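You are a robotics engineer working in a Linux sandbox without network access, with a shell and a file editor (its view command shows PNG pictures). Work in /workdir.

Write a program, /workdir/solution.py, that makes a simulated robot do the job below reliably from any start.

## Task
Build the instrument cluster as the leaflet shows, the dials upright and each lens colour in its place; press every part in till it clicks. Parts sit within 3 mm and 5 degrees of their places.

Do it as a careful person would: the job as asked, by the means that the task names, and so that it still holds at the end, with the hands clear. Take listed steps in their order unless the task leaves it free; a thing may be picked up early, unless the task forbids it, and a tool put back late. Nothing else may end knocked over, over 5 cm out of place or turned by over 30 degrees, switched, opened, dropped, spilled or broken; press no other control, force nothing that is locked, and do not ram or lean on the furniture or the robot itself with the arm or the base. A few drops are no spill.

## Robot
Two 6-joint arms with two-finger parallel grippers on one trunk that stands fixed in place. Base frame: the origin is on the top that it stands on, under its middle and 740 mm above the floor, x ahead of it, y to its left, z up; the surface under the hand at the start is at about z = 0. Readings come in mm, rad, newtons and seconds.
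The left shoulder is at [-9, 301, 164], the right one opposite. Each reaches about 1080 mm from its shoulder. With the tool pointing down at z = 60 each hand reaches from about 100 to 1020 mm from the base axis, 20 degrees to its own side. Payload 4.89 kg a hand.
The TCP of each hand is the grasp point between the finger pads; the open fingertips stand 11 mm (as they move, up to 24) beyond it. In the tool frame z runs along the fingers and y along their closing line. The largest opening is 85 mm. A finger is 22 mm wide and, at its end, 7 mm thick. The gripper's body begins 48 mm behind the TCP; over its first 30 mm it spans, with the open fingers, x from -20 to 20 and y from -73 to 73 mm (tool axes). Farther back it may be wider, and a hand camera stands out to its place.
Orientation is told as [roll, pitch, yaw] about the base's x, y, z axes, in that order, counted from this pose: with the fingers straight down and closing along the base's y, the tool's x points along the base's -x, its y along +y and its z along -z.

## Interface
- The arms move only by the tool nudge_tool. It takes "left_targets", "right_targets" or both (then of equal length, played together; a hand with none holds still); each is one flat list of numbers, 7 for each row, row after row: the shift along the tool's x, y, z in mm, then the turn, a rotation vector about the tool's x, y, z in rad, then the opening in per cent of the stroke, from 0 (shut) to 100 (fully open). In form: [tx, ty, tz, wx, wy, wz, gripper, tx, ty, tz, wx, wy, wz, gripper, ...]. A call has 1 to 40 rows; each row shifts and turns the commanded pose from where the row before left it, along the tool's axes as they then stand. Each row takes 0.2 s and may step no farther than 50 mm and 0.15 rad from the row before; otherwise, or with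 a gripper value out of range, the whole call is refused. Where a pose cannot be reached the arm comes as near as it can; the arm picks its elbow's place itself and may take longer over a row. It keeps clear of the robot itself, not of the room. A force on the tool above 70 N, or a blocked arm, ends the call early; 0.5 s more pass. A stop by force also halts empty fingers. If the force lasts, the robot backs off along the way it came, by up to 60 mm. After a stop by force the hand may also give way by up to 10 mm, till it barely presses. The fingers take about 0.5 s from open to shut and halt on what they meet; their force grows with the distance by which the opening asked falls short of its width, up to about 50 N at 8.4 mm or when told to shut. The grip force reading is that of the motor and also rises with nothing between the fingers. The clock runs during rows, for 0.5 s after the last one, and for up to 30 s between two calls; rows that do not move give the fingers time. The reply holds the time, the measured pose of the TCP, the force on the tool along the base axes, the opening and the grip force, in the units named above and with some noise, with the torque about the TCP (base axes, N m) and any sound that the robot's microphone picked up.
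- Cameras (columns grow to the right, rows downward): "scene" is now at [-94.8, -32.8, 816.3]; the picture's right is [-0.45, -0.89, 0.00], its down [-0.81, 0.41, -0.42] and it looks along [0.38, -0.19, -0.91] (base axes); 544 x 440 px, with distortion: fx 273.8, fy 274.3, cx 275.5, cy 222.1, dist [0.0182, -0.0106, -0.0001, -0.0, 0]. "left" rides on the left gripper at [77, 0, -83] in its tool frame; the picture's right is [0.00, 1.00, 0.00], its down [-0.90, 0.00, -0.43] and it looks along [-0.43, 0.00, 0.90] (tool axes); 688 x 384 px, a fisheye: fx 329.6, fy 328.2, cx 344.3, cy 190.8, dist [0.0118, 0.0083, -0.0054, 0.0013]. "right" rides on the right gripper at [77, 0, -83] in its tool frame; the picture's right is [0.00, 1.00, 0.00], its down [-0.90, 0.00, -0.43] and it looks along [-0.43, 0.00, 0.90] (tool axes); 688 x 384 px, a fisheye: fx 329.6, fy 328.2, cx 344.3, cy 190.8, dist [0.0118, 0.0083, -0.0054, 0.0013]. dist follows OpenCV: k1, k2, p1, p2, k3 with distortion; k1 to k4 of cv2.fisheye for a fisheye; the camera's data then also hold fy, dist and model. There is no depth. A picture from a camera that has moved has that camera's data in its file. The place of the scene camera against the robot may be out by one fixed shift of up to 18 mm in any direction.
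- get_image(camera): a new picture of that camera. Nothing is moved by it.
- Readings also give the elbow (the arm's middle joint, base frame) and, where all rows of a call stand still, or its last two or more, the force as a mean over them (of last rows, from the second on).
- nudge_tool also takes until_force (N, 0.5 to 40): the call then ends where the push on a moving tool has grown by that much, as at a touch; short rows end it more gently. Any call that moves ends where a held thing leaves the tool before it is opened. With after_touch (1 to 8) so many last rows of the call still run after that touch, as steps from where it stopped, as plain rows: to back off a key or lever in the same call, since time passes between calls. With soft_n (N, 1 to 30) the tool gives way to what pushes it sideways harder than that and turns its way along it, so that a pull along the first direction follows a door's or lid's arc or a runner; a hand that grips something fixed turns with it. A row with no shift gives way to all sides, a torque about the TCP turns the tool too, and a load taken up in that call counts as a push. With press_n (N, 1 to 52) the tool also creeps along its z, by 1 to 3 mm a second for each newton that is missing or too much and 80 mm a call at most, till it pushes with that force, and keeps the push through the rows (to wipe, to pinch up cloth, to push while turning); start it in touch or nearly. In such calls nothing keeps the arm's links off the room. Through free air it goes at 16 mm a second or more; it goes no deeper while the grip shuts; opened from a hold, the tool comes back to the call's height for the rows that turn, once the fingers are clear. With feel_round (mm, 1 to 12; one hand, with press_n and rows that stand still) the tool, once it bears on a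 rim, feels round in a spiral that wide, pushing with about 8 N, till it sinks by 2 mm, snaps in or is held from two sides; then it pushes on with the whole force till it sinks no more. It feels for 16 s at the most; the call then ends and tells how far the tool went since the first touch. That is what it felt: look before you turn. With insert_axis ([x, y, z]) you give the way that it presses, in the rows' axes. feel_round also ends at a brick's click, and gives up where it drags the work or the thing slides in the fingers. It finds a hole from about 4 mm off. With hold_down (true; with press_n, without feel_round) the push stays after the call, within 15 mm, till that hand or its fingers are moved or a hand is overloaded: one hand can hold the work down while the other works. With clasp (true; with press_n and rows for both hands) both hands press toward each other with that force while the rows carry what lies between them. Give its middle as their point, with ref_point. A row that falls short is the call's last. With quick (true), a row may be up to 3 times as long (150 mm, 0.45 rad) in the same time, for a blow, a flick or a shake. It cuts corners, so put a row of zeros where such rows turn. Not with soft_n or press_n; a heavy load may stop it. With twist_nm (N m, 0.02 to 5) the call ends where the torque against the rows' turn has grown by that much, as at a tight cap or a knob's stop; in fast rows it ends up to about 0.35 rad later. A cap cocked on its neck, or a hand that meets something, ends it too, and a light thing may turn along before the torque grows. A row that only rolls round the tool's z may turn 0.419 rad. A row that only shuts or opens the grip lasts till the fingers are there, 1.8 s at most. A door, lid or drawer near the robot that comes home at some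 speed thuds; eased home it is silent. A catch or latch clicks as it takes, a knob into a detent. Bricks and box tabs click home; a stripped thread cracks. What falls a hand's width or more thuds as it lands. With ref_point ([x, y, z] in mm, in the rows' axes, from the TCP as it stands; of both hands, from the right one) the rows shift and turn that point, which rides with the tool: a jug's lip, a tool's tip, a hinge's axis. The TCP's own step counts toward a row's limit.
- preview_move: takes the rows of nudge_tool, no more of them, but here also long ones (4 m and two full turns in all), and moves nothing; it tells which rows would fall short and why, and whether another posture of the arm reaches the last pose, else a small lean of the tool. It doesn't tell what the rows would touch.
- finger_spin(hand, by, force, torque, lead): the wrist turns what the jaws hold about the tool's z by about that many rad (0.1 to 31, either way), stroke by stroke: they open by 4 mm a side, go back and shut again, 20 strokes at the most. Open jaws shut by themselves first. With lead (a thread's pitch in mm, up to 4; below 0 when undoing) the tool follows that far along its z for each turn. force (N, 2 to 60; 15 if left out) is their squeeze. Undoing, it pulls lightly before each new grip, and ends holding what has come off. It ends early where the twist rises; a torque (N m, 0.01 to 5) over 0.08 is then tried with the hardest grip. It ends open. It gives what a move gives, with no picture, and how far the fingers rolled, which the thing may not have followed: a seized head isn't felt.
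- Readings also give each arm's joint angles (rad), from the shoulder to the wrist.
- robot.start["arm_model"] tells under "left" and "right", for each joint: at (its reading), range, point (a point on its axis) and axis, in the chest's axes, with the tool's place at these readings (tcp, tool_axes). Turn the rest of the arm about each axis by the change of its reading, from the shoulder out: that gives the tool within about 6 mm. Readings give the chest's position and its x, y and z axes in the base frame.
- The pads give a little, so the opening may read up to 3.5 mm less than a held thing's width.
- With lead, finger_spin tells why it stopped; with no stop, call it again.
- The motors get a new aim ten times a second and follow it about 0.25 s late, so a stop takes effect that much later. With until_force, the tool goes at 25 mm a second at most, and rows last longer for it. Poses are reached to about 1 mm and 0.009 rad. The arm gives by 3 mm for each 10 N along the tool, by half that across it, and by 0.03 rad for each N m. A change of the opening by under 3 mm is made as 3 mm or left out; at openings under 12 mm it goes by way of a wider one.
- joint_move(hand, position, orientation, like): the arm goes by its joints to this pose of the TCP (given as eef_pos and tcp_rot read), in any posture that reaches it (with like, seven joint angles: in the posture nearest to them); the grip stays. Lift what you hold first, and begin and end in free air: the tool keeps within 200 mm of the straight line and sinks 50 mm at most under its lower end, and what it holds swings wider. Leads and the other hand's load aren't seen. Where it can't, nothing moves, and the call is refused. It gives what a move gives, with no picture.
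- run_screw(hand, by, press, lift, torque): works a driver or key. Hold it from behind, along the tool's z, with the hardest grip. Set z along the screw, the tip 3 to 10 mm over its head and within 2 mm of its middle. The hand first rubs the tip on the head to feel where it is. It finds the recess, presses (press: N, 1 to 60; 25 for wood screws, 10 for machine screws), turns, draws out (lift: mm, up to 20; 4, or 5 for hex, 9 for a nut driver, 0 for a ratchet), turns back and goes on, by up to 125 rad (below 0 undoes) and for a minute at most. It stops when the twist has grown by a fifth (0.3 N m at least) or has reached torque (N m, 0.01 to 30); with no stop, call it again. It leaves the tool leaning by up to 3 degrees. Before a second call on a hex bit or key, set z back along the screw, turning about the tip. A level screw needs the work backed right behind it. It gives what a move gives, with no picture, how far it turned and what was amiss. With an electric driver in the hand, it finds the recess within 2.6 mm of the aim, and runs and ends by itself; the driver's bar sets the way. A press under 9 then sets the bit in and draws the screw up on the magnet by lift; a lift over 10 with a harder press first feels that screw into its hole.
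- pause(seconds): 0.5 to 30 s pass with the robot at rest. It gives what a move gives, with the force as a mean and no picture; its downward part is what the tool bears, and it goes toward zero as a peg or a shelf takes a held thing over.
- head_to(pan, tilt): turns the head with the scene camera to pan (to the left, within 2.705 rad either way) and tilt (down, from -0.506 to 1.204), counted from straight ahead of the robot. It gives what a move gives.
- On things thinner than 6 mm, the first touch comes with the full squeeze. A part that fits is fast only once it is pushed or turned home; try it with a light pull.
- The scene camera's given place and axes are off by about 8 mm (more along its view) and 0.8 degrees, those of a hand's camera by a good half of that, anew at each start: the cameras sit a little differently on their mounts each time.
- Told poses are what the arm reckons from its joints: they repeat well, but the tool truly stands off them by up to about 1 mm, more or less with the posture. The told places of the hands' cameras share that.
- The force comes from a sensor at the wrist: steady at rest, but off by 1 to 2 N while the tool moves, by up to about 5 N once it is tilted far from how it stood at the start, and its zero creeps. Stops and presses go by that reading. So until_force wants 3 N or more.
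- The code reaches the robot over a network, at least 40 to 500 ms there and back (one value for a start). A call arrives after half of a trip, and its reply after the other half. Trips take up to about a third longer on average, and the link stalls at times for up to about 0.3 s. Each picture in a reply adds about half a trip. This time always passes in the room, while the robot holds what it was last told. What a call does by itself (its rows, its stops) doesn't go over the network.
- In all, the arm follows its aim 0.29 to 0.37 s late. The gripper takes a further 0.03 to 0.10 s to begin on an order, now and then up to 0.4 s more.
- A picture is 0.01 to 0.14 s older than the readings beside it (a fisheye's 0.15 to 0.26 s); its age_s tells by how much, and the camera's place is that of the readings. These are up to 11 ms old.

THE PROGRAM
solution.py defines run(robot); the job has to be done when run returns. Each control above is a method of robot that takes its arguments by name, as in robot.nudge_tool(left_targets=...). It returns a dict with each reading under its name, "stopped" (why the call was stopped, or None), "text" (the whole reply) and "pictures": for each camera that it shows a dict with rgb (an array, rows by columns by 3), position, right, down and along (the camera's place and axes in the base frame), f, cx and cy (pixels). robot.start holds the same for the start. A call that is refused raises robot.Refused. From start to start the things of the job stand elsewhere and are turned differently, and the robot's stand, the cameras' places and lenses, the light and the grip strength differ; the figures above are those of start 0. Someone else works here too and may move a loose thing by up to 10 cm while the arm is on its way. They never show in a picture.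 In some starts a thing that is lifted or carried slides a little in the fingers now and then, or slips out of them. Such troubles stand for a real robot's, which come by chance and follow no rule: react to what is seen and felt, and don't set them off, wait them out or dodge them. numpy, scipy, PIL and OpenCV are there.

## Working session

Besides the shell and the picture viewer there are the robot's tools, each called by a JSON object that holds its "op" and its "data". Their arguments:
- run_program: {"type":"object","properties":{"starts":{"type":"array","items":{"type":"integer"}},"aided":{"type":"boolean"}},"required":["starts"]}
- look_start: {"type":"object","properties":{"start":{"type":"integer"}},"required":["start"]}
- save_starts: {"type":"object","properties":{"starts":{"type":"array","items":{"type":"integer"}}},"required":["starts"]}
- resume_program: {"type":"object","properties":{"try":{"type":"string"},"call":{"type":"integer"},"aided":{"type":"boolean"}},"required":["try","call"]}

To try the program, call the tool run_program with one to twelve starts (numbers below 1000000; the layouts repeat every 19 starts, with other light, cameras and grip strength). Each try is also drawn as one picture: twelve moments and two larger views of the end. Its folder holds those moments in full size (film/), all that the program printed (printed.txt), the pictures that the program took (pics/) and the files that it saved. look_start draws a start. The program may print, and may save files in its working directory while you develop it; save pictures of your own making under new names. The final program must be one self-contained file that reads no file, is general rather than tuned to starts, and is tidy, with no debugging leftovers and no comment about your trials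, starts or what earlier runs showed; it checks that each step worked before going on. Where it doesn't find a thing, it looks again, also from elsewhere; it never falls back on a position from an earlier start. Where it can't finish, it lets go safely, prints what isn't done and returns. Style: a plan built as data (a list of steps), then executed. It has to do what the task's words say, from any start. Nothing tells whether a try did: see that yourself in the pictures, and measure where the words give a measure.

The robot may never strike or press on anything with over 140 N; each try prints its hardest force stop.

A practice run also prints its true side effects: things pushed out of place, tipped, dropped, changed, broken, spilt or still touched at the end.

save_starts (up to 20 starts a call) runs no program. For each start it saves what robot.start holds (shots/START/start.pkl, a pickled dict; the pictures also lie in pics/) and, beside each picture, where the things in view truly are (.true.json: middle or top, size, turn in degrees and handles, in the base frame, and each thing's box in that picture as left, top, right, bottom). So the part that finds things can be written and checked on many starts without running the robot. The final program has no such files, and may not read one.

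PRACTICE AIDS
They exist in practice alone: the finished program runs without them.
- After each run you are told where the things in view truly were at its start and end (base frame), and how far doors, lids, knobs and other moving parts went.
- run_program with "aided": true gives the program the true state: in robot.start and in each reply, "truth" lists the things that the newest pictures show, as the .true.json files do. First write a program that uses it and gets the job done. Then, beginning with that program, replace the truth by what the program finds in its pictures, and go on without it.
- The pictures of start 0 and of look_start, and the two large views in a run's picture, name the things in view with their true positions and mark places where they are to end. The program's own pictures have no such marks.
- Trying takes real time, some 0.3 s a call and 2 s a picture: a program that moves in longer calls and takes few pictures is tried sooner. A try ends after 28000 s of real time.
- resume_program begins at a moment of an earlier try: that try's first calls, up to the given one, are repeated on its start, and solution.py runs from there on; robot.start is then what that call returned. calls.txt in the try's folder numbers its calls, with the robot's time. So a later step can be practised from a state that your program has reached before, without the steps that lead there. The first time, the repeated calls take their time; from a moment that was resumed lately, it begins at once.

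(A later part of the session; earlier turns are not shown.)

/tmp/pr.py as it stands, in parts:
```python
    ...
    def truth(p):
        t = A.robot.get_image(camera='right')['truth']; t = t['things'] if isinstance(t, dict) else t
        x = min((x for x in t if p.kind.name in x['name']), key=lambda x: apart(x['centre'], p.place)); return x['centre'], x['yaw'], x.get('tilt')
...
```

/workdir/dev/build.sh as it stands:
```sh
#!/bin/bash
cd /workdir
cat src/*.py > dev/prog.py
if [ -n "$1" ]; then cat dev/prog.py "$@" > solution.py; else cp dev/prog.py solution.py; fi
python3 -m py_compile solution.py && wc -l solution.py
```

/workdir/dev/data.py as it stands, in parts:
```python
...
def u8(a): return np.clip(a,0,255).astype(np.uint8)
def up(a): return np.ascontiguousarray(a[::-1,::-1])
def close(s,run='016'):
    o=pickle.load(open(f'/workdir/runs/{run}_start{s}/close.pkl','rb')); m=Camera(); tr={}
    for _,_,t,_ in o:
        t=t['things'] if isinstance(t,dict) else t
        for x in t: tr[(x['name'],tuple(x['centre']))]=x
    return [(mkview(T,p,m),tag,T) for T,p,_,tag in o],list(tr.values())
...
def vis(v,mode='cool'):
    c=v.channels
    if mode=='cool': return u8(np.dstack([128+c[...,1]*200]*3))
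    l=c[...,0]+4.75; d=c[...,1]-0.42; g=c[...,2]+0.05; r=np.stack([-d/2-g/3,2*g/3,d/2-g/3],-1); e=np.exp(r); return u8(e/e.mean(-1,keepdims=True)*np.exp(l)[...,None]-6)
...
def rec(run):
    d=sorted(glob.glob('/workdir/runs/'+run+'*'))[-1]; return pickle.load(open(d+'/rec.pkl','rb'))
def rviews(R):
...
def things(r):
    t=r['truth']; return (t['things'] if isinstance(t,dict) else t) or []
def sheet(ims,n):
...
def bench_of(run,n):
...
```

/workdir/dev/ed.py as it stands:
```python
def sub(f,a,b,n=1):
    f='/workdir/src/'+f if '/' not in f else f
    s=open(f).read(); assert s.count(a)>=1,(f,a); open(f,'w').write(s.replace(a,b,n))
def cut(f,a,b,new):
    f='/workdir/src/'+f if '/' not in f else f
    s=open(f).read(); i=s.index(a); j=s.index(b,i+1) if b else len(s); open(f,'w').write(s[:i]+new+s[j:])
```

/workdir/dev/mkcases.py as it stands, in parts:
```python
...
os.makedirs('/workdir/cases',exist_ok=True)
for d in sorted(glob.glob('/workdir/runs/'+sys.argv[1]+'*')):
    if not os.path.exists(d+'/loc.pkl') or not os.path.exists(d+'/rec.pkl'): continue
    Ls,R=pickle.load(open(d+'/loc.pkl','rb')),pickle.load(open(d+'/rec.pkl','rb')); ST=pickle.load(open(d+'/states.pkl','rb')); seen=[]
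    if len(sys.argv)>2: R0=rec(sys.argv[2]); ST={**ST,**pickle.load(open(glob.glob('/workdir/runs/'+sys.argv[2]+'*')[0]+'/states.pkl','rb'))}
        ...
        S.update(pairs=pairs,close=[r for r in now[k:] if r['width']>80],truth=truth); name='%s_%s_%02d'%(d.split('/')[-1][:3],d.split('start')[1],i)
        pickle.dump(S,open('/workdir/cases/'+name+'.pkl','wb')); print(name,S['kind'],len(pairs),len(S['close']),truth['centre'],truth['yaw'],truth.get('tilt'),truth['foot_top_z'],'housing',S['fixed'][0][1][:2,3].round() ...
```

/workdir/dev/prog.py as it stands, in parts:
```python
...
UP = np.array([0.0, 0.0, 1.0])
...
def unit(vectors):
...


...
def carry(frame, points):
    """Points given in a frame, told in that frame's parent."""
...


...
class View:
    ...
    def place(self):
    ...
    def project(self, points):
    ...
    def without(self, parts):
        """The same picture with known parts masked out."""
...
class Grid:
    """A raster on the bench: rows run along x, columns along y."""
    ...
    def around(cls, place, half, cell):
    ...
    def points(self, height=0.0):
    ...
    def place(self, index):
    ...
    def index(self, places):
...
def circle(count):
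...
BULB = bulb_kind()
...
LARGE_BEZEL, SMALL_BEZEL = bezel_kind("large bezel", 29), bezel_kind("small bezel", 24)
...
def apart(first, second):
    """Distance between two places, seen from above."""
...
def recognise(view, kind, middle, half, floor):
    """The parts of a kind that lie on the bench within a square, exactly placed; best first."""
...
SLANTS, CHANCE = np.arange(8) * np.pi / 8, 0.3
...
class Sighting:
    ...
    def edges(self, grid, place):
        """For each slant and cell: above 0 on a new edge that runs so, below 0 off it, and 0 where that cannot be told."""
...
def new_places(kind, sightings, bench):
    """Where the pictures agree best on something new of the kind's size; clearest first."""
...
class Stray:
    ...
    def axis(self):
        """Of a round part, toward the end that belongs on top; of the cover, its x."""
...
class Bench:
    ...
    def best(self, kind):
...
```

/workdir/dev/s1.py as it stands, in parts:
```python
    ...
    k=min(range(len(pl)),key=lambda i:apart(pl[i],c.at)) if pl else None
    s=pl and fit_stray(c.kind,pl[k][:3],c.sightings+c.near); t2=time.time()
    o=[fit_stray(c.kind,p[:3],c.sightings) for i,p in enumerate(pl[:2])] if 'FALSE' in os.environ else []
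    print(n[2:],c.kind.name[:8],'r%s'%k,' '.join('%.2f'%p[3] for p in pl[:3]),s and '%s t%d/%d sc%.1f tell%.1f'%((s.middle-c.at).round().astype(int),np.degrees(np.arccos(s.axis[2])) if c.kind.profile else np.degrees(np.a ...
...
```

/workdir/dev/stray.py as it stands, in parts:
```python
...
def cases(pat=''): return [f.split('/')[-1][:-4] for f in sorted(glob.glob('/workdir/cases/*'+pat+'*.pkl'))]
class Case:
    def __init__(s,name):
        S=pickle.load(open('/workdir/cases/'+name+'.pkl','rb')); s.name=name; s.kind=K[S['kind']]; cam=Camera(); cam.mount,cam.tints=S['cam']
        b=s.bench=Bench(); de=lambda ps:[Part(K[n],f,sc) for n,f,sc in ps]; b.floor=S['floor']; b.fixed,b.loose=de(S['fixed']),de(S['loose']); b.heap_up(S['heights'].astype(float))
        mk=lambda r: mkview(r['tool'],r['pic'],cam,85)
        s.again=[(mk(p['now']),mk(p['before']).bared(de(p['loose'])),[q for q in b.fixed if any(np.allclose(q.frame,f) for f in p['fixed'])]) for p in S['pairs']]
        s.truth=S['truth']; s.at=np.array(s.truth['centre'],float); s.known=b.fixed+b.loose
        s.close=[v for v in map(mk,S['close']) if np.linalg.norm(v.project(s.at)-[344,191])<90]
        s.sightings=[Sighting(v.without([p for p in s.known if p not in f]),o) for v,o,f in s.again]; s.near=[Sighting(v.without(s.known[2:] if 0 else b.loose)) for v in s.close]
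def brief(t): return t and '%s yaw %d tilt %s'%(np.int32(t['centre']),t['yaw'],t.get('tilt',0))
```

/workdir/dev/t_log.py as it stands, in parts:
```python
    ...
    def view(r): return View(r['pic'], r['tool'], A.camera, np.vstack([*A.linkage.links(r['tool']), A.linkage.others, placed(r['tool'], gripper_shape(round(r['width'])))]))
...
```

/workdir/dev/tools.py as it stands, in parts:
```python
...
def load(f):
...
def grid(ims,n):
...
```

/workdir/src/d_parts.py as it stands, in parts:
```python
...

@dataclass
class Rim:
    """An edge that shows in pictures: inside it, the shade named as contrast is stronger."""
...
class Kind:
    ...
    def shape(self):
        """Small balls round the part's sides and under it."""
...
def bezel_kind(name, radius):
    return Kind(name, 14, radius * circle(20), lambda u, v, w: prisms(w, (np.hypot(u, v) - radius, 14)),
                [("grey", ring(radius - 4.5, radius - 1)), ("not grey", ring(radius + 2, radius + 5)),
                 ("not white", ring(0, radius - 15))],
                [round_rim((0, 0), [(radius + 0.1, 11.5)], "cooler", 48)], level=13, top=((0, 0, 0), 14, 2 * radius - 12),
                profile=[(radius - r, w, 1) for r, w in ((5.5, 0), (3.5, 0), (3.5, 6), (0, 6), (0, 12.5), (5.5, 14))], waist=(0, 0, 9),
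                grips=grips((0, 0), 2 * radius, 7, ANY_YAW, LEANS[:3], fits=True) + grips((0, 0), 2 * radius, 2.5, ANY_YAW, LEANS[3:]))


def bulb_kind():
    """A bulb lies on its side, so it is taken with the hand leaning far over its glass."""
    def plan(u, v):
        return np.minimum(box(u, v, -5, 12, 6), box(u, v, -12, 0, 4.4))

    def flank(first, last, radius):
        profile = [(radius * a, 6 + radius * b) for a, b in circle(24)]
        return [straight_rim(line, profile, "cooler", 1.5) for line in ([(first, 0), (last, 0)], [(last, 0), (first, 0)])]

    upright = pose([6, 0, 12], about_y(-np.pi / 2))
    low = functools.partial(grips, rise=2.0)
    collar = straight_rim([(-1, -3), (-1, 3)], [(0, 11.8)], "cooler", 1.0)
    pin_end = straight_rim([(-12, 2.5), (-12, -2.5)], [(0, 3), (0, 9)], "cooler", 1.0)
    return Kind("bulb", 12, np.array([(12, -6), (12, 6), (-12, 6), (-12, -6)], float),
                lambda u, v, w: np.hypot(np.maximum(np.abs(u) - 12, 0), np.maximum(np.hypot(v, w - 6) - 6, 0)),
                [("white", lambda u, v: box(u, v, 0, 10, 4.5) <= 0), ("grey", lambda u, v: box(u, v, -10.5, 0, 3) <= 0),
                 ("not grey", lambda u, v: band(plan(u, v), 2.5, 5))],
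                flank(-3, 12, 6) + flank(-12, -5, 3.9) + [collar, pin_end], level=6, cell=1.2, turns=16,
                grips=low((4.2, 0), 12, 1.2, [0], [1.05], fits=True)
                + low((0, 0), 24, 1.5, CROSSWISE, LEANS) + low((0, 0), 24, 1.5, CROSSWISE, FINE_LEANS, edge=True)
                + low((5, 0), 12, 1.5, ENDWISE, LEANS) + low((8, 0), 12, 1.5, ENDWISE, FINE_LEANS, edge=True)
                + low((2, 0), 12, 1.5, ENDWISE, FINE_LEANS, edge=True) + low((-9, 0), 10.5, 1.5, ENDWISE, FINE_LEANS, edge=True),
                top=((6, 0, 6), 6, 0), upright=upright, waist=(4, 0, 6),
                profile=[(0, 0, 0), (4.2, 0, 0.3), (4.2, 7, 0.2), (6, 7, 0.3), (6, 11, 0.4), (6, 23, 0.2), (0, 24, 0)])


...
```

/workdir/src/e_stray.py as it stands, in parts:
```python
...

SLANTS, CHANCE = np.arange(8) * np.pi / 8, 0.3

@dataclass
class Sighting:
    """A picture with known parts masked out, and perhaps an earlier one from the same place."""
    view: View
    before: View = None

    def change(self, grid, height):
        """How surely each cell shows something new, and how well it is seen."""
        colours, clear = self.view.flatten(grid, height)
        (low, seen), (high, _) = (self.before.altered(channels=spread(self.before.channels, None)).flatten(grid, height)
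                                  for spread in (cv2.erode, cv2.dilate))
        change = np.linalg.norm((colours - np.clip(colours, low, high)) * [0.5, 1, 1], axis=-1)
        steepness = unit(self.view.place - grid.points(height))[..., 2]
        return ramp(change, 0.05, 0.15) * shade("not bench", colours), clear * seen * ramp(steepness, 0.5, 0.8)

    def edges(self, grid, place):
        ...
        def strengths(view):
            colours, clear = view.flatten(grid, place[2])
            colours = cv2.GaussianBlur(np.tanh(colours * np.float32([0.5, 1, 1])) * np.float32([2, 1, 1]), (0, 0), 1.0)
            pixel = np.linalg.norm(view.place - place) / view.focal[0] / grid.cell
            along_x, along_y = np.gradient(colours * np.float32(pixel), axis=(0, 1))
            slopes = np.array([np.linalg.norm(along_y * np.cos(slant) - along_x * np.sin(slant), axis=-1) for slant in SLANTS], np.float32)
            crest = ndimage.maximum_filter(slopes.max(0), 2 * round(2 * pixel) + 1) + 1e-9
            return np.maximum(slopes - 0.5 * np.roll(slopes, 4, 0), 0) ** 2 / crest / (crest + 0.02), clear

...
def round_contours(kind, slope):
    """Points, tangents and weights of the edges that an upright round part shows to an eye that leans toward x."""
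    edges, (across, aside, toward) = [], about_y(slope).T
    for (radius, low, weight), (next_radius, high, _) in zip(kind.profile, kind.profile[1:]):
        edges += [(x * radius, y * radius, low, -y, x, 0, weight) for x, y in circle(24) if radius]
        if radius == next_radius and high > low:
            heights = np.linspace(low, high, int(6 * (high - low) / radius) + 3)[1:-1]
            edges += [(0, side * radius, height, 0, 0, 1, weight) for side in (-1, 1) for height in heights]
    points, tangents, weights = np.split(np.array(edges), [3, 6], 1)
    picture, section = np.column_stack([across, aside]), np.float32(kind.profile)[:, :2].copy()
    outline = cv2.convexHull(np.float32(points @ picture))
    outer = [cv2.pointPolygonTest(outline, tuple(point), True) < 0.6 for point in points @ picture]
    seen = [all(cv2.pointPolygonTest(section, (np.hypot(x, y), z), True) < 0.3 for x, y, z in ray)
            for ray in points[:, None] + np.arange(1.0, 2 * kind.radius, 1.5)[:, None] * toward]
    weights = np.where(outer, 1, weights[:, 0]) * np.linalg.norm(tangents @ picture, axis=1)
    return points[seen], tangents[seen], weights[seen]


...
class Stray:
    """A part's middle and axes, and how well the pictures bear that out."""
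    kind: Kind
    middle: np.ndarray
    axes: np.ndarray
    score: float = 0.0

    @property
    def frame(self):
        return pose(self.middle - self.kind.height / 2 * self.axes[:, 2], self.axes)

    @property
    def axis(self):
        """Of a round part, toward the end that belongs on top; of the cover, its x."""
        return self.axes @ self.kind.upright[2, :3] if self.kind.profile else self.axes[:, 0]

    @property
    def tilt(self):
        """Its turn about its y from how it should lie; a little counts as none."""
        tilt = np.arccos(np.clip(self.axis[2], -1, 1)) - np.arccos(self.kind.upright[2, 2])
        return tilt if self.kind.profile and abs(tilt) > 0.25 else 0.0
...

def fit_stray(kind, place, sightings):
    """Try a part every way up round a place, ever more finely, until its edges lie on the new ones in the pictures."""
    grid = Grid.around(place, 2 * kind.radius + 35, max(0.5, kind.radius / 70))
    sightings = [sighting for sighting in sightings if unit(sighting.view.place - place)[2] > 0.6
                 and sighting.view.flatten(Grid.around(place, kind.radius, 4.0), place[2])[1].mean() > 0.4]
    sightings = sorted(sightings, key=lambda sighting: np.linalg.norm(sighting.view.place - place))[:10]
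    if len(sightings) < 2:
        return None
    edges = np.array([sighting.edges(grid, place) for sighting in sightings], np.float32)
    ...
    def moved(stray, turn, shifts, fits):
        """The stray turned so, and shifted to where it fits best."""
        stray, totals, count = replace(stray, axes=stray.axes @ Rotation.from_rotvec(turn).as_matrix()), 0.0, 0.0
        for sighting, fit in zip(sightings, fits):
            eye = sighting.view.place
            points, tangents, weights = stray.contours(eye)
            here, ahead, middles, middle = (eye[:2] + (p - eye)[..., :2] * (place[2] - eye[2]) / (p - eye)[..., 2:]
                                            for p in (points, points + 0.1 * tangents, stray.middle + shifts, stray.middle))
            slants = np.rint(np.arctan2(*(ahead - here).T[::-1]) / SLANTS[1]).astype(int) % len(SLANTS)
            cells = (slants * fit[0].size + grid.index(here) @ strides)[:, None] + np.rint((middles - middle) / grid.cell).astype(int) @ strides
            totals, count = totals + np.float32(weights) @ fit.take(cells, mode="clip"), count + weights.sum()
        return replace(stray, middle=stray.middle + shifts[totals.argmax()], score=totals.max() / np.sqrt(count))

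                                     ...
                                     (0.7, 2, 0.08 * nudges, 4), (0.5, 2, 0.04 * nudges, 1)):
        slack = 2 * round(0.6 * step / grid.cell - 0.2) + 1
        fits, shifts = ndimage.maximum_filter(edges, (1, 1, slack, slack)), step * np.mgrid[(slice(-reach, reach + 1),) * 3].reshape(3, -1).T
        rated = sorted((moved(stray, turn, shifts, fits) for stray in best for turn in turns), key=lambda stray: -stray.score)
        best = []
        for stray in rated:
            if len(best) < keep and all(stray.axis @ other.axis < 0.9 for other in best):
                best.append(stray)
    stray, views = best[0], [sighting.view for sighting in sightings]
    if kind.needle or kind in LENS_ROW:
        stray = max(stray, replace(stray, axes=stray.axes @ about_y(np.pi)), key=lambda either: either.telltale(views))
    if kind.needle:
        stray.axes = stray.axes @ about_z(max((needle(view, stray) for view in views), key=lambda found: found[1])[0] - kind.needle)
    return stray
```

View /workdir/pics/a.png

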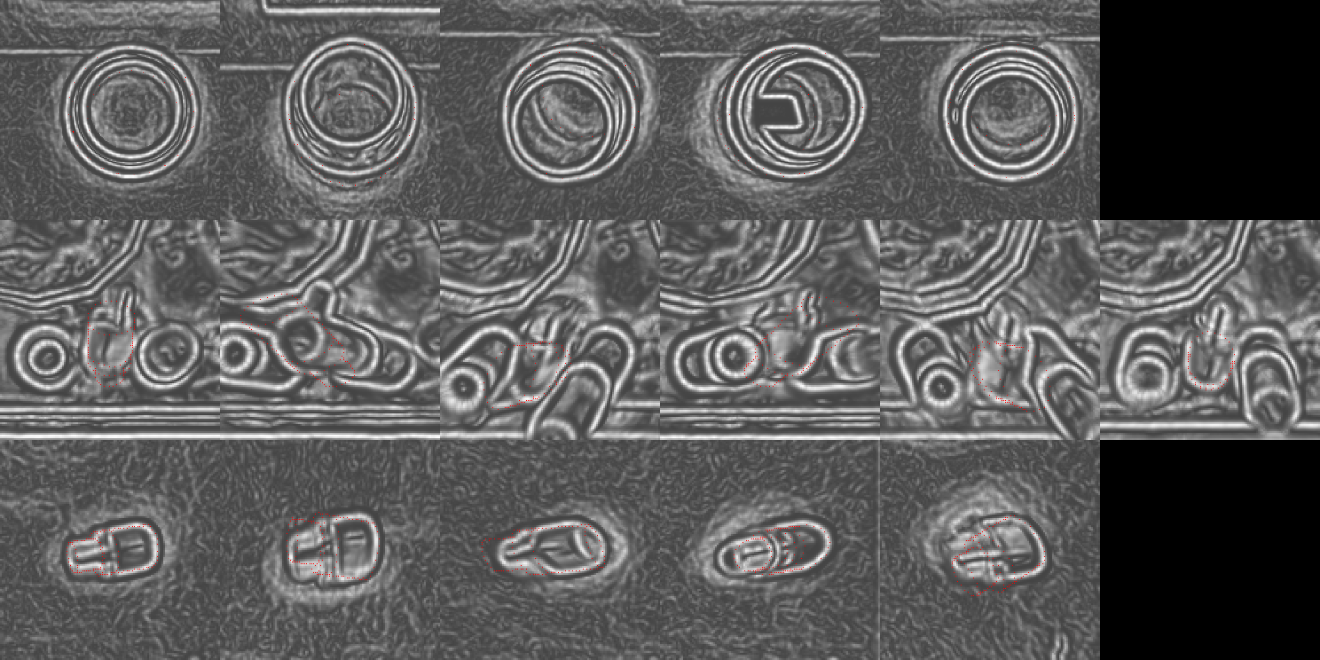

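```bash
cd /workdir/dev; cat > /tmp/v3.py <<'E'
import sys; sys.path.insert(0,'/workdir/dev')
from stray import *
R=rec('033_start96'); V=rviews(R); ims=[]
for r,v in zip(R,V):
    for t in things(r):
        if 'bulb' in t['name'] and t['centre'][2]<8 and np.linalg.norm(v.place-t['centre'])<190 and unit(v.place-t['centre'])[2]>0.8 and len(ims)<4:
            p=recognise(v,BULB,np.array(t['centre'],float),10,1.0)
            if not p: continue
            u,w=np.meshgrid(np.linspace(-16,16,641),np.linspace(-10,10,401)); px=v.project(carry(p[0].frame,np.stack([u,w,0*u+6],-1)))
            im=cv2.remap(vis(v,'rgb'),px.astype('f4'),None,cv2.INTER_CUBIC)
            for a in range(-16,17,2):
                for b in range(-10,11,2): cv2.circle(im,(320+a*20,200+b*20),1 if a%6 or b%6 else 3,(255,0,255),-1)
            ims.append(im); print(np.linalg.norm(v.place-t['centre']),unit(v.place-t['centre'])[2])
sheet(ims,2)
E
python3 /tmp/v3.py
```

```text
Traceback (most recent call last):
  File "/tmp/v3.py", line 14, in <module>
    sheet(ims,2)
    ~~~~~^^^^^^^
  File "/workdir/dev/data.py", line 68, in sheet
    ims=list(ims); ims+=[ims[0]*0]*(-len(ims)%n); cv2.imwrite('/workdir/pics/a.png',np.vstack([np.hstack(ims[i:i+n]) for i in range(0,len(ims),n)])[...,::-1])
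                         ~~~^^^
IndexError: list index out of range
```

View /workdir/pics/a.png

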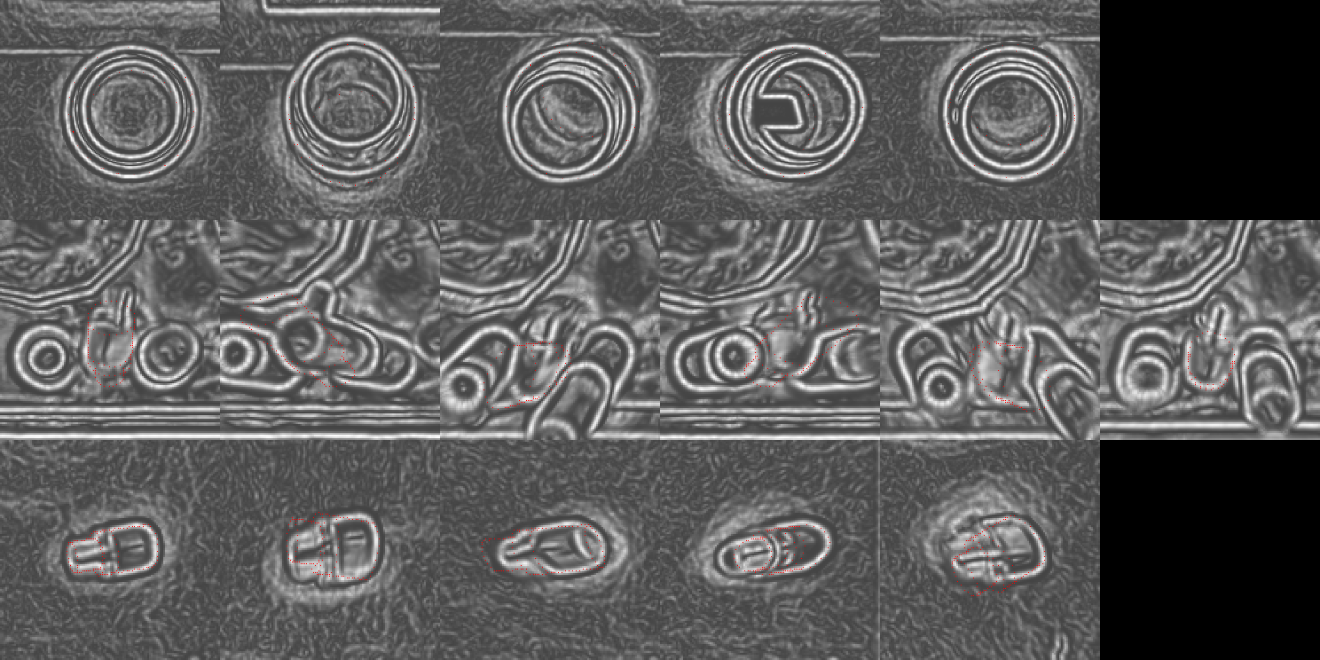

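```bash
cd /workdir/dev; cat > /tmp/v3.py <<'E'
import sys; sys.path.insert(0,'/workdir/dev')
from stray import *
c=Case('037_26_00'); ims=[]
p=recognise(c.close[0],BULB,c.at,10,c.bench.floor)[0]; print(p.place-c.at,np.degrees(p.yaw))
for v in c.close[:2]:
    u,w=np.meshgrid(np.linspace(-16,16,481),np.linspace(-10,10,301)); px=v.project(carry(p.frame,np.stack([u,w,0*u+6],-1)))
    im=cv2.remap(vis(v,'rgb'),px.astype('f4'),None,cv2.INTER_CUBIC)
    for a in range(-16,17,2):
        for b in range(-10,11,2): cv2.circle(im,(240+a*15,150+b*15),1 if a%6 or b%6 else 3,(255,0,255),-1)
    ims.append(im); print(unit(v.place-c.at))
sheet(ims,2)
E
python3 /tmp/v3.py
```

```text
[-0.63830706 -0.1516796  -5.36899751] -79.597996502235
[-0.15990941  0.00219359  0.98712926]
[-0.68267793  0.0068521   0.73068728]
```

View /workdir/pics/a.png

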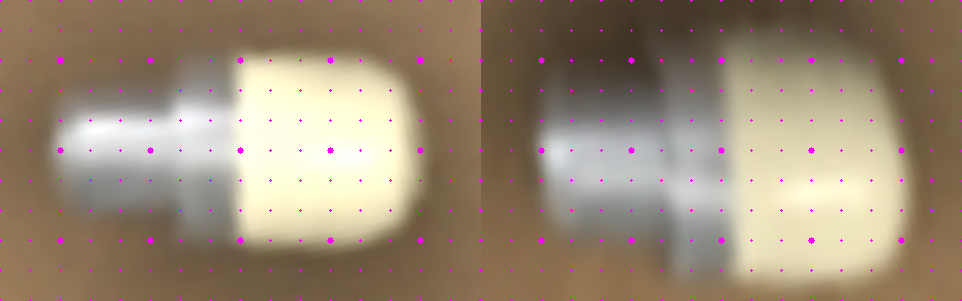

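```bash
cd /workdir/dev; python3 - <<'E'
from ed import *
sub('d_parts.py',"profile=[(0, 0, 0), (4.2, 0, 0.3), (4.2, 7, 0.2), (6, 7, 0.3), (6, 11, 0.4), (6, 23, 0.2), (0, 24, 0)])",
"profile=[(0, 0, 0), (3.3, 0, 0), (4, 1, 0), (4, 8, 0), (6, 8, 0.3), (6, 12, 1), (6, 20, 0), (5.4, 22, 0),\n                         (3.8, 23.2, 0), (0, 24, 0)])")
f='e_stray.py'
cut(f,'@dataclass\nclass Sighting','    def change(','''class Sighting:
    """A picture, the known parts that are to be masked out in it, and perhaps an earlier one from the same place."""

    def __init__(self, view, known, before=None):
        self.whole, self.view, self.before = view, view.without(known), before

''')
sub(f,"stray, views = best[0], [sighting.view for sighting in sightings]","stray, views = best[0], [sighting.whole for sighting in sightings]")
sub(f,"def fit_stray(kind, place, sightings):","def fit_stray(kind, place, sightings, floor):")
sub(f,"""        return replace(stray, middle=stray.middle + shifts[totals.argmax()], score=totals.max() / np.sqrt(count))""",
"""        scores = totals / np.sqrt(count) - 0.5 * np.maximum(floor - 1.5 - stray.lowest - shifts[:, 2], 0)
        return replace(stray, middle=stray.middle + shifts[scores.argmax()], score=scores.max())""")
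sub(f,"""    @property
    def tilt(self):""","""    @property
    def lowest(self):
        return carry(self.frame, self.kind.skin if self.kind.profile else self.kind.shape[:, :3])[:, 2].min()

    @property
    def tilt(self):""")
sub('../dev/stray.py',"s.sightings=[Sighting(v.without([p for p in s.known if p not in f]),o) for v,o,f in s.again]; s.near=[Sighting(v.without(s.known[2:] if 0 else b.loose)) for v in s.close]",
"s.sightings=[Sighting(v,[p for p in s.known if p not in f],o) for v,o,f in s.again]; s.near=[Sighting(v,b.loose) for v in s.close]")
sub('../dev/s1.py',"c.sightings+c.near)","c.sightings+c.near,c.bench.floor)")
sub('../dev/s1.py',"p[:3],c.sightings)","p[:3],c.sightings,c.bench.floor)")
E
./build.sh; python3 s1.py 035_85 20_12 20_18 25_00 25_04 25_06 26_00
```

```text
1736 solution.py
5_85_00 small be r0 0.28 0.12 0.08 [0 0 2] t3/180 sc1.8 tell0.0 [] 2s
7_20_12 large be r2 0.75 0.69 0.49 [2 1 3] t171/3 sc0.6 tell0.0 [] 2s
7_20_18 small be r4 0.75 0.74 0.47 [0 0 5] t9/0 sc1.8 tell0.0 [] 2s
7_25_00 bulb r0 0.29 [-5  1 -3] t16/90 sc-2.1 tell0.0 [] 2s
7_25_04 speedome r0 0.57 0.12 [-1 -2  1] t2/0 sc3.3 tell5.1 [] 2s
7_25_06 fuel gau r0 0.34 0.21 0.20 [-2  1  2] t36/36 sc2.4 tell4.6 [] 2s
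7_26_00 bulb r0 0.29 [ 0 -1  2] t105/90 sc1.5 tell-5.5 [] 2s
```

```bash
cd /workdir/dev; cat > /tmp/v4.py <<'E'
import sys; sys.path.insert(0,'/workdir/dev')
from stray import *
ims=[]
for n in sys.argv[1:]:
    c=Case(cases(n)[0]); pl=new_places(c.kind,c.sightings,c.bench); k=min(range(len(pl)),key=lambda i:apart(pl[i],c.at)); place=pl[k][:3]
    s=fit_stray(c.kind,place,c.sightings+c.near,c.bench.floor); grid=Grid.around(place,2*c.kind.radius+35,0.5); print(n,c.truth,s.middle,c.bench.floor,len(c.near))
    rs,zs=np.arange(12,32,.25),np.arange(-4,18,.25); acc=np.zeros((len(zs),len(rs))); z0=c.truth['foot_top_z'][0]+c.bench.floor
    for x in c.near:
        e=x.edges(grid,place); eye=x.view.place; cs=circle(48)
        P=np.stack(np.broadcast_arrays(s.middle[0]+rs[None,:,None]*cs[:,0],s.middle[1]+rs[None,:,None]*cs[:,1],z0+zs[:,None,None]),-1)
        q=grid.index(eye[:2]+(P-eye)[...,:2]*(place[2]-eye[2])/(P-eye)[...,2:]); sl=np.rint((np.arctan2(cs[:,1],cs[:,0])+np.pi/2)/SLANTS[1]).astype(int)%8
        acc+=e[sl,q[...,0],q[...,1]].mean(-1)/len(c.near)
    im=cv2.resize(u8(np.dstack([80+acc*350]*3))[::-1],None,fx=5,fy=5,interpolation=cv2.INTER_NEAREST)
    for r in range(12,32,2):
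        for z in range(-4,18,2): cv2.circle(im,(int((r-12)*20+2),int((17.75-z)*20+2)),3 if r%10==0 and z%14==0 else 1,(255,0,255),-1)
    ims.append(im)
sheet(ims,3)
E
python3 /tmp/v4.py 035_85 20_18 20_12;  python3 - <<'E'
import sys; sys.path.insert(0,'/workdir/dev')
from stray import *
for n in cases():
    S=pickle.load(open('/workdir/cases/'+n+'.pkl','rb')); print(n,S['kind'],brief(S['truth']),len(S['close']),end=' | ')
E
```

```text
035_85 {'name': 'small bezel', 'centre': [164.0, -189.0, 7.0], 'size': [48.0, 48.0, 14.0], 'yaw': -72.0, 'tilt': 180, 'foot_top_z': [0.0, 14.0]} [ 163.8        -188.7           8.82751233] 0.8275123281849124 5
20_18 {'name': 'small bezel', 'centre': [401.0, -301.0, 7.0], 'size': [48.0, 48.0, 14.0], 'yaw': -114.0, 'tilt': 0, 'foot_top_z': [0.0, 14.0]} [ 400.7        -300.8          12.36785804] 1.3678580439285026 0
20_12 {'name': 'large bezel', 'centre': [297.0, -359.0, 57.0], 'size': [58.0, 58.0, 14.0], 'yaw': 132.0, 'tilt': 3, 'foot_top_z': [47.0, 66.0]} [ 299.075      -358.0625       60.40535804] 1.3678580439285026 0
035_85_00 small bezel [ 164 -189    7] yaw -72 tilt 180 5 | 037_20_00 speedometer [ 241 -185   13] yaw -109 tilt 0 6 | 037_20_01 fuel gauge [ 306 -447   31] yaw -88 tilt 0 4 | 037_20_07 cover [ 293 -414   45] yaw -94 tilt 3 4 | 037_20_12 large bezel [ 297 -359   57] yaw 132 tilt 3 4 | 037_20_13 large bezel [ 313 -368   54] yaw 138 tilt 12 4 | 037_20_18 small bezel [ 401 -301    7] yaw -114 tilt 0 5 | 037_20_23 red lens [ 401 -481    8] yaw 40 tilt 0 5 | 037_20_24 orange lens [ 257 -341   47] yaw 13 tilt 0 4 | 037_20_25 orange lens [ 336 -217   11] yaw -56 tilt 62 7 | 037_20_26 orange lens [ 302 -160    8] yaw 95 tilt 0 7 | 037_20_27 blue lens [ 380 -541    8] yaw 47 tilt 0 5 | 037_20_28 blue lens [ 392 -461    8] yaw 85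 tilt 0 5 | 037_20_29 orange lens [ 258 -469   47] yaw 65 tilt 0 3 | 037_20_30 orange lens [ 377 -569    8] yaw -37 tilt 180 8 | 037_20_31 orange lens [ 399 -460    8] yaw -9 tilt 180 8 | 037_21_00 bulb [425 -81   6] yaw -58 tilt 90 5 | 037_21_01 speedometer [ 356 -220   31] yaw -88 tilt 0 7 | 037_21_02 speedometer [ 436 -102   13] yaw -127 tilt 0 5 | 037_21_03 fuel gauge [ 455 -119   13] yaw -132 tilt 0 5 | 037_21_04 large bezel [ 354 -220   51] yaw -69 tilt 0 1 | 037_21_10 blue lens [ 306 -257   55] yaw -39 tilt 143 7 | 037_21_11 blue lens [ 462 -261   11] yaw -7 tilt 90 12 | 037_25_00 bulb [ 315 -341   22] yaw 75 tilt 90 7 | 037_25_04 speedometer [ 276 -193   27] yaw -5 tilt 0 6 | 037_25_05 speedometer [ 332 -154   13] yaw -5 tilt 0 6 | 037_25_06 fuel gauge [ 414 -354   22] yaw -129 tilt 36 6 | 037_25_07 fuel gauge [ 425 -345   13] yaw -120 tilt 0 6 | 037_25_08 orange lens [ 252 -273    8] yaw -56 tilt 180 4 | 037_25_09 orange lens [ 399 -520    8] yaw -87 tilt 180 5 | 037_25_10 orange lens [ 383 -525    8] yaw 162 tilt 180 12 | 037_25_11 orange lens [ 441 -461    8] yaw -170 tilt 180 5 | 037_26_00 bulb [ 390 -512    6] yaw 10 tilt 90 5 | 037_26_01 bulb [ 184 -127   12] yaw -33 tilt 180 6 | 037_26_02 speedometer [ 355 -221   33] yaw -84 tilt 8 7 | 037_26_03 speedometer [365 -59  30] yaw -89 tilt 90 1 | 
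```

View /workdir/pics/a.png

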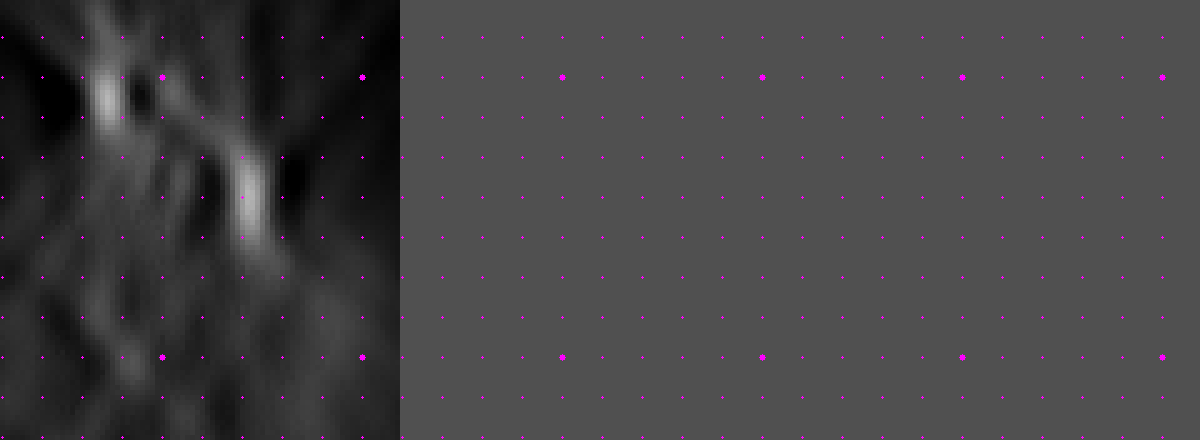

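```bash
cd /workdir/dev; cat > /tmp/v5.py <<'E'
import sys; sys.path.insert(0,'/workdir/dev')
from stray import *
ims=[]
for kind in (SMALL_BEZEL,LARGE_BEZEL):
  rs,zs=np.arange(12,32,.25),np.arange(-4,18,.25); acc=np.zeros((len(zs),len(rs))); n=0
  for run in ('033_start96','033_start84','033_start89'):
    R=rec(run); V=rviews(R); fl=bench_of(run,min(pickle.load(open(glob.glob('/workdir/runs/'+run)[0]+'/states.pkl','rb'))))[0].floor
    for r,v in zip(R,V):
      for t in things(r):
        if t['name']==kind.name and t['centre'][2]<8 and np.linalg.norm(v.place-t['centre'])<300 and unit(v.place-t['centre'])[2]>0.62:
            p=recognise(v,kind,np.array(t['centre'],float),10,fl)
            if not p: continue
            place=p[0].place+7*UP; grid=Grid.around(place,70,0.5); e=Sighting(v,[]).edges(grid,place); eye=v.place; cs=circle(48)
            P=np.stack(np.broadcast_arrays(place[0]+rs[None,:,None]*cs[:,0],place[1]+rs[None,:,None]*cs[:,1],fl+zs[:,None,None]),-1)
            q=grid.index(eye[:2]+(P-eye)[...,:2]*(place[2]-eye[2])/(P-eye)[...,2:]); sl=np.rint((np.arctan2(cs[:,1],cs[:,0])+np.pi/2)/SLANTS[1]).astype(int)%8
            acc+=e[sl,q[...,0],q[...,1]].mean(-1); n+=1
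  print(n); im=cv2.resize(u8(np.dstack([80+acc/n*350]*3))[::-1],None,fx=5,fy=5,interpolation=cv2.INTER_NEAREST)
  for r in range(12,32,2):
    for z in range(-4,18,2): cv2.circle(im,(int((r-12)*20+2),int((17.75-z)*20+2)),3 if r%10==0 and z%14==0 else 1,(255,0,255),-1)
  ims.append(im)
sheet(ims,2)
E
python3 /tmp/v5.py
```

```text
20
13
```

View /workdir/pics/a.png

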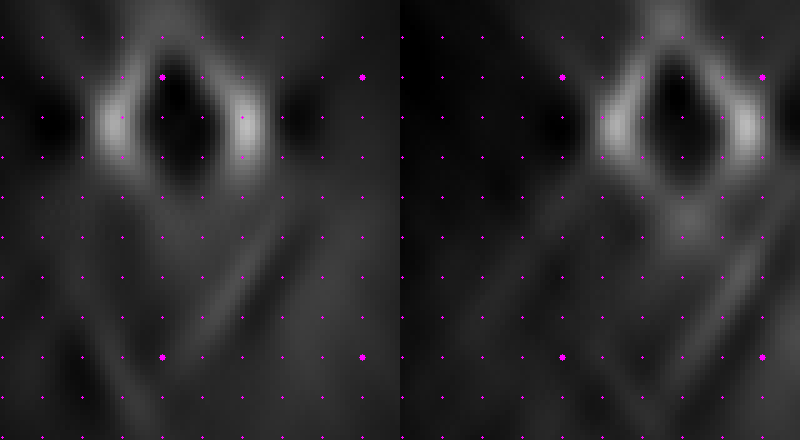

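```bash
cd /workdir/dev; python3 - <<'E'
from ed import *
sub('d_parts.py',"""                profile=[(radius - r, w, 1) for r, w in ((5.5, 0), (3.5, 0), (3.5, 6), (0, 6), (0, 12.5), (5.5, 14))], waist=(0, 0, 9),
""","""                profile=[(radius - 6.6, 0.8, 1), (radius - 3.5, 0.4, 0.4), (radius - 3.5, 6, 0.2), (radius + 0.2, 6, 1),
                         (radius + 0.2, 11.5, 1), (radius - 3.2, 14, 0), (radius - 6.4, 11.7, 1)], waist=(0, 0, 9),
""")
sub('e_stray.py',"zip(kind.profile, kind.profile[1:]):","zip(kind.profile, kind.profile[1:] + kind.profile[:1]):")
sub('e_stray.py',"if radius == next_radius and high > low:","if radius == next_radius > 0 and high > low:")
E
./build.sh; python3 s1.py 035_85 20_12 20_13 20_18 21_04 21_00 25_00 26_00 26_01
```

```text
1737 solution.py
5_85_00 small be r0 0.28 0.12 0.08 [0 0 1] t180/180 sc4.5 tell-0.6 [] 2s
7_20_12 large be r2 0.75 0.69 0.49 [0 0 2] t3/3 sc1.2 tell0.0 [] 3s
7_20_13 large be r0 0.78 0.41 0.33 [-57 -55 -22] t83/12 sc-2.3 tell0.0 [] 3s
7_20_18 small be r4 0.75 0.74 0.47 [0 1 1] t0/0 sc3.0 tell0.0 [] 2s
7_21_04 large be r0 0.45 0.35 0.33 [0 0 2] t0/0 sc2.2 tell0.0 [] 1s
7_21_00 bulb r0 0.36 0.05 [-1  0  1] t90/90 sc3.8 tell0.0 [] 2s
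7_25_00 bulb r0 0.29 [-5  1 -3] t16/90 sc-2.1 tell0.0 [] 2s
7_26_00 bulb r0 0.29 [ 0 -1  2] t105/90 sc1.5 tell-5.5 [] 2s
7_26_01 bulb r0 0.22 0.03 0.03 [0 0 0] t176/180 sc1.4 tell-1.2 [] 2s
```

```bash
cd /workdir/dev; cat > /tmp/v6.py <<'E'
import sys; sys.path.insert(0,'/workdir/dev')
from stray import *
c=Case('037_25_00'); pl=new_places(c.kind,c.sightings,c.bench); place=pl[0][:3]; ims=[]
for nm,S in (('mem',c.sightings),('near',c.near)):
    s=fit_stray(c.kind,place,S,c.bench.floor); print(nm,(s.middle-c.at).round(1),s.axis.round(2),s.score)
grid = Grid.around(place, 2 * c.kind.radius + 35, 0.5)
S=sorted(c.sightings,key=lambda x:np.linalg.norm(x.view.place-place))[:7]
for f in (0,1,2):
  for x in S:
    e=x.edges(grid,place).max(0); m=e.shape[0]//4; im=u8(np.dstack([128+e*200]*3))
    if f==1: im=cv2.remap(vis(x.view,'rgb'),x.view.project(grid.points(place[2])).astype('f4'),None,cv2.INTER_LINEAR)
    if f==2: im=u8(np.dstack([255*np.prod(x.change(grid,place[2]),0)]*3))
    ims.append(cv2.resize(up(im[m:-m,m:-m]),(180,180)))
sheet(ims,7)
E
python3 /tmp/v6.py
```

```text
mem [-5.7 -3.5  0.8] [-0.08  0.83  0.55] -1.187054282029094
near [-5.9  1.8 -3.9] [ 0.08  0.   -1.  ] -1.5905679580219916
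```

View /workdir/pics/a.png

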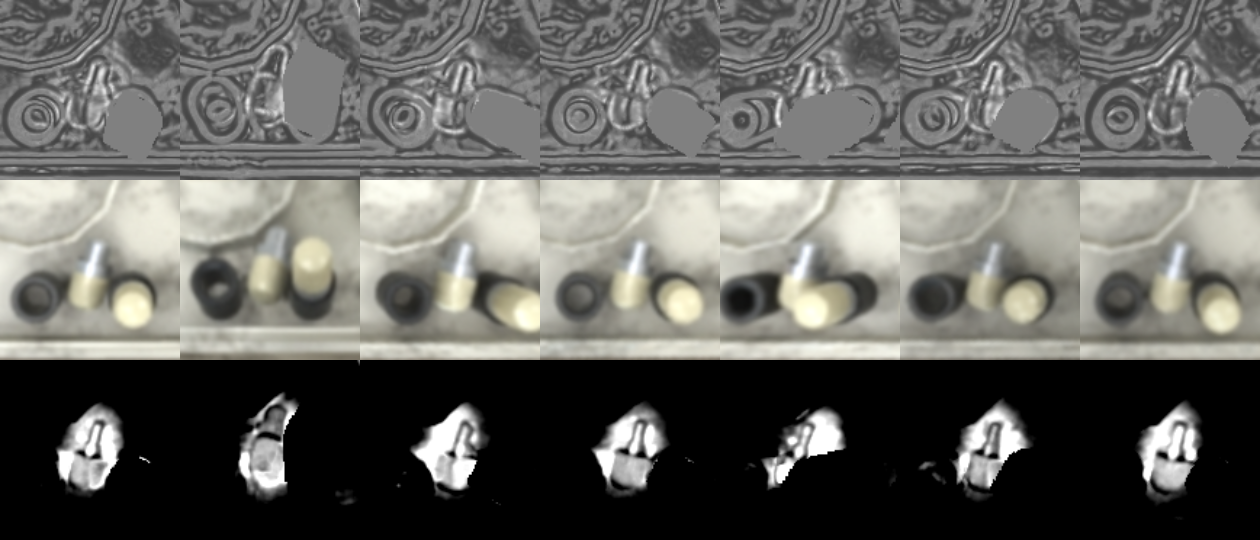

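```bash
cd /workdir/dev; python3 - <<'E'
from ed import *
sub('e_stray.py',"np.tanh(colours * np.float32([0.5, 1, 1])) * np.float32([2, 1, 1])","np.tanh(colours * np.float32([0.5, 1, 1])) * np.float32([LW, 1, 1])")
sub('e_stray.py',"(crest + 0.02)","(crest + CR)")
sub('e_stray.py',"SLANTS, CHANCE =","import os; LW, CR = float(os.environ.get('LW', 2)), float(os.environ.get('CR', .02))\nSLANTS, CHANCE =")
E
./build.sh; (LW=0.5 CR=0.01 python3 s1.py 21_00 25_00 26_00 26_01 > /tmp/o1 &  LW=0.15 CR=0.008 python3 s1.py 21_00 25_00 26_00 26_01 > /tmp/o2; wait); cat /tmp/o1 /tmp/o2
```

```text
1738 solution.py
7_21_00 bulb r0 0.36 0.05 [-1  0  1] t90/90 sc3.2 tell0.0 [] 3s
7_25_00 bulb r0 0.29 [-1  0  1] t86/90 sc-0.6 tell-2.6 [] 2s
7_26_00 bulb r0 0.29 [0 0 1] t87/90 sc3.7 tell-3.7 [] 3s
7_26_01 bulb r0 0.22 0.03 0.03 [0 0 0] t176/180 sc2.8 tell-1.2 [] 2s
7_21_00 bulb r0 0.36 0.05 [-1  0  1] t92/90 sc2.3 tell0.0 [] 3s
7_25_00 bulb r0 0.29 [-1  0  1] t83/90 sc-0.3 tell-1.9 [] 2s
7_26_00 bulb r0 0.29 [0 0 1] t90/90 sc4.1 tell-3.9 [] 2s
7_26_01 bulb r0 0.22 0.03 0.03 [0 0 0] t180/180 sc3.4 tell-1.2 [] 2s
```

```bash
cd /workdir/dev; (FALSE=1 LW=0.5 CR=0.01 python3 s1.py 035 037_21 037_25 037_26 > /tmp/o1 & FALSE=1 LW=0.5 CR=0.01 python3 s1.py 037_20 > /tmp/o2; wait); cat /tmp/o1 /tmp/o2 | sed "s/ tell[-0-9.]*//; s/'//g; s/ [0-9]*s$//"
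```

```text
5_85_00 small be r0 0.28 0.12 0.08 [0 0 0] t180/180 sc3.9 [2.5, 0.1]
7_21_00 bulb r0 0.36 0.05 [-1  0  1] t90/90 sc3.2 [2.8, 0.8]
7_21_01 speedome r0 0.19 0.04 [-1  0  1] t2/0 sc2.5 [2.7, -2.1]
7_21_02 speedome r0 0.64 0.43 0.35 [-1  2  0] t2/0 sc3.1 [2.5, -0.2]
7_21_03 fuel gau r0 0.64 0.47 0.41 [-1  1  1] t2/0 sc4.1 [2.9, -0.1]
7_21_04 large be r0 0.45 0.35 0.33 [0 0 2] t3/0 sc1.4 [1.4, -0.1]
7_21_10 blue len r0 0.69 0.63 0.51 [0 1 0] t30/143 sc2.8 [2.4, -0.8]
7_21_11 blue len r0 0.72 0.64 0.51 [0 0 0] t6/90 sc3.6 [4.3, -0.7]
7_25_00 bulb r0 0.29 [-1  0  1] t86/90 sc-0.6 [-0.7]
7_25_04 speedome r0 0.57 0.12 [-1 -2  1] t2/0 sc2.6 [2.1, -2.4]
7_25_05 speedome r0 0.67 0.12 [-1 -1  1] t2/0 sc3.8 [3.4, -2.4]
7_25_06 fuel gau r0 0.34 0.21 0.20 [-1  1  1] t33/36 sc2.7 [2.5, -0.6]
7_25_07 fuel gau r0 0.56 0.19 0.17 [-3  2  1] t0/0 sc3.2 [2.9, -0.9]
7_25_08 orange l r0 0.65 0.17 0.11 [-1  0  0] t176/180 sc4.2 [4.0, 0.0]
7_25_09 orange l r0 0.74 0.15 0.14 [-1  1  0] t180/180 sc6.1 [4.9, -0.2]
7_25_10 orange l r0 0.69 0.16 0.13 [-1  1  0] t180/180 sc5.6 [4.6, -0.4]
7_25_11 orange l r0 0.66 0.15 0.13 [-2  0  0] t180/180 sc5.6 [4.1, -0.0]
7_26_00 bulb r0 0.29 [0 0 1] t87/90 sc3.7 [3.3]
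7_26_01 bulb r0 0.22 0.03 0.03 [0 0 0] t176/180 sc2.8 [2.9, 0.2]
7_26_02 speedome r0 0.20 0.05 [-2  0  0] t7/8 sc2.1 [2.0, -2.5]
7_26_03 speedome r2 0.39 0.33 0.32 [ 0  1 -2] t90/90 sc2.7 [-0.0, 0.4]
7_20_00 speedome r0 0.62 [-2  0  0] t0/0 sc2.5 [3.2]
7_20_01 fuel gau r0 0.12 0.10 [-1  0  0] t0/0 sc2.2 [2.6, -0.4]
7_20_07 cover r0 0.37 [-3  0 -3] t-2/3 sc0.8 [5.6]
7_20_12 large be r2 0.75 0.69 0.49 [0 0 3] t6/3 sc0.3 [-3.8, -1.5]
7_20_13 large be r0 0.78 0.41 0.33 [-53 -58 -19] t72/12 sc-2.5 [-2.5, -0.5]
7_20_18 small be r4 0.75 0.74 0.47 [0 1 2] t0/0 sc3.8 [-2.6, 0.4]
7_20_23 red lens r3 0.91 0.91 0.88 [0 1 0] t2/0 sc6.0 [-2.3, -3.1]
7_20_24 orange l r5 0.86 0.85 0.71 [ -4 -24 -33] t96/0 sc-1.8 [-2.3, -1.9]
7_20_25 orange l r6 0.90 0.89 0.89 [-1  1  0] t62/62 sc2.9 [-1.8, -1.9]
7_20_26 orange l r8 0.90 0.89 0.89 [0 1 0] t3/0 sc5.2 [-2.5, -1.9]
7_20_27 blue len r5 0.90 0.90 0.89 [0 1 1] t3/0 sc5.4 [-1.7, -1.5]
7_20_28 blue len r5 0.91 0.87 0.81 [0 1 0] t0/0 sc4.9 [-2.7, -1.4]
7_20_29 orange l r9 0.88 0.87 0.86 [0 0 1] t7/0 sc4.1 [-3.0, -2.5]
7_20_30 orange l r3 0.89 0.88 0.86 [0 1 0] t180/180 sc5.0 [-0.3, -2.6]
7_20_31 orange l r4 0.85 0.84 0.80 [ 0  0 -1] t180/180 sc5.3 [-1.7, -2.4]
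```

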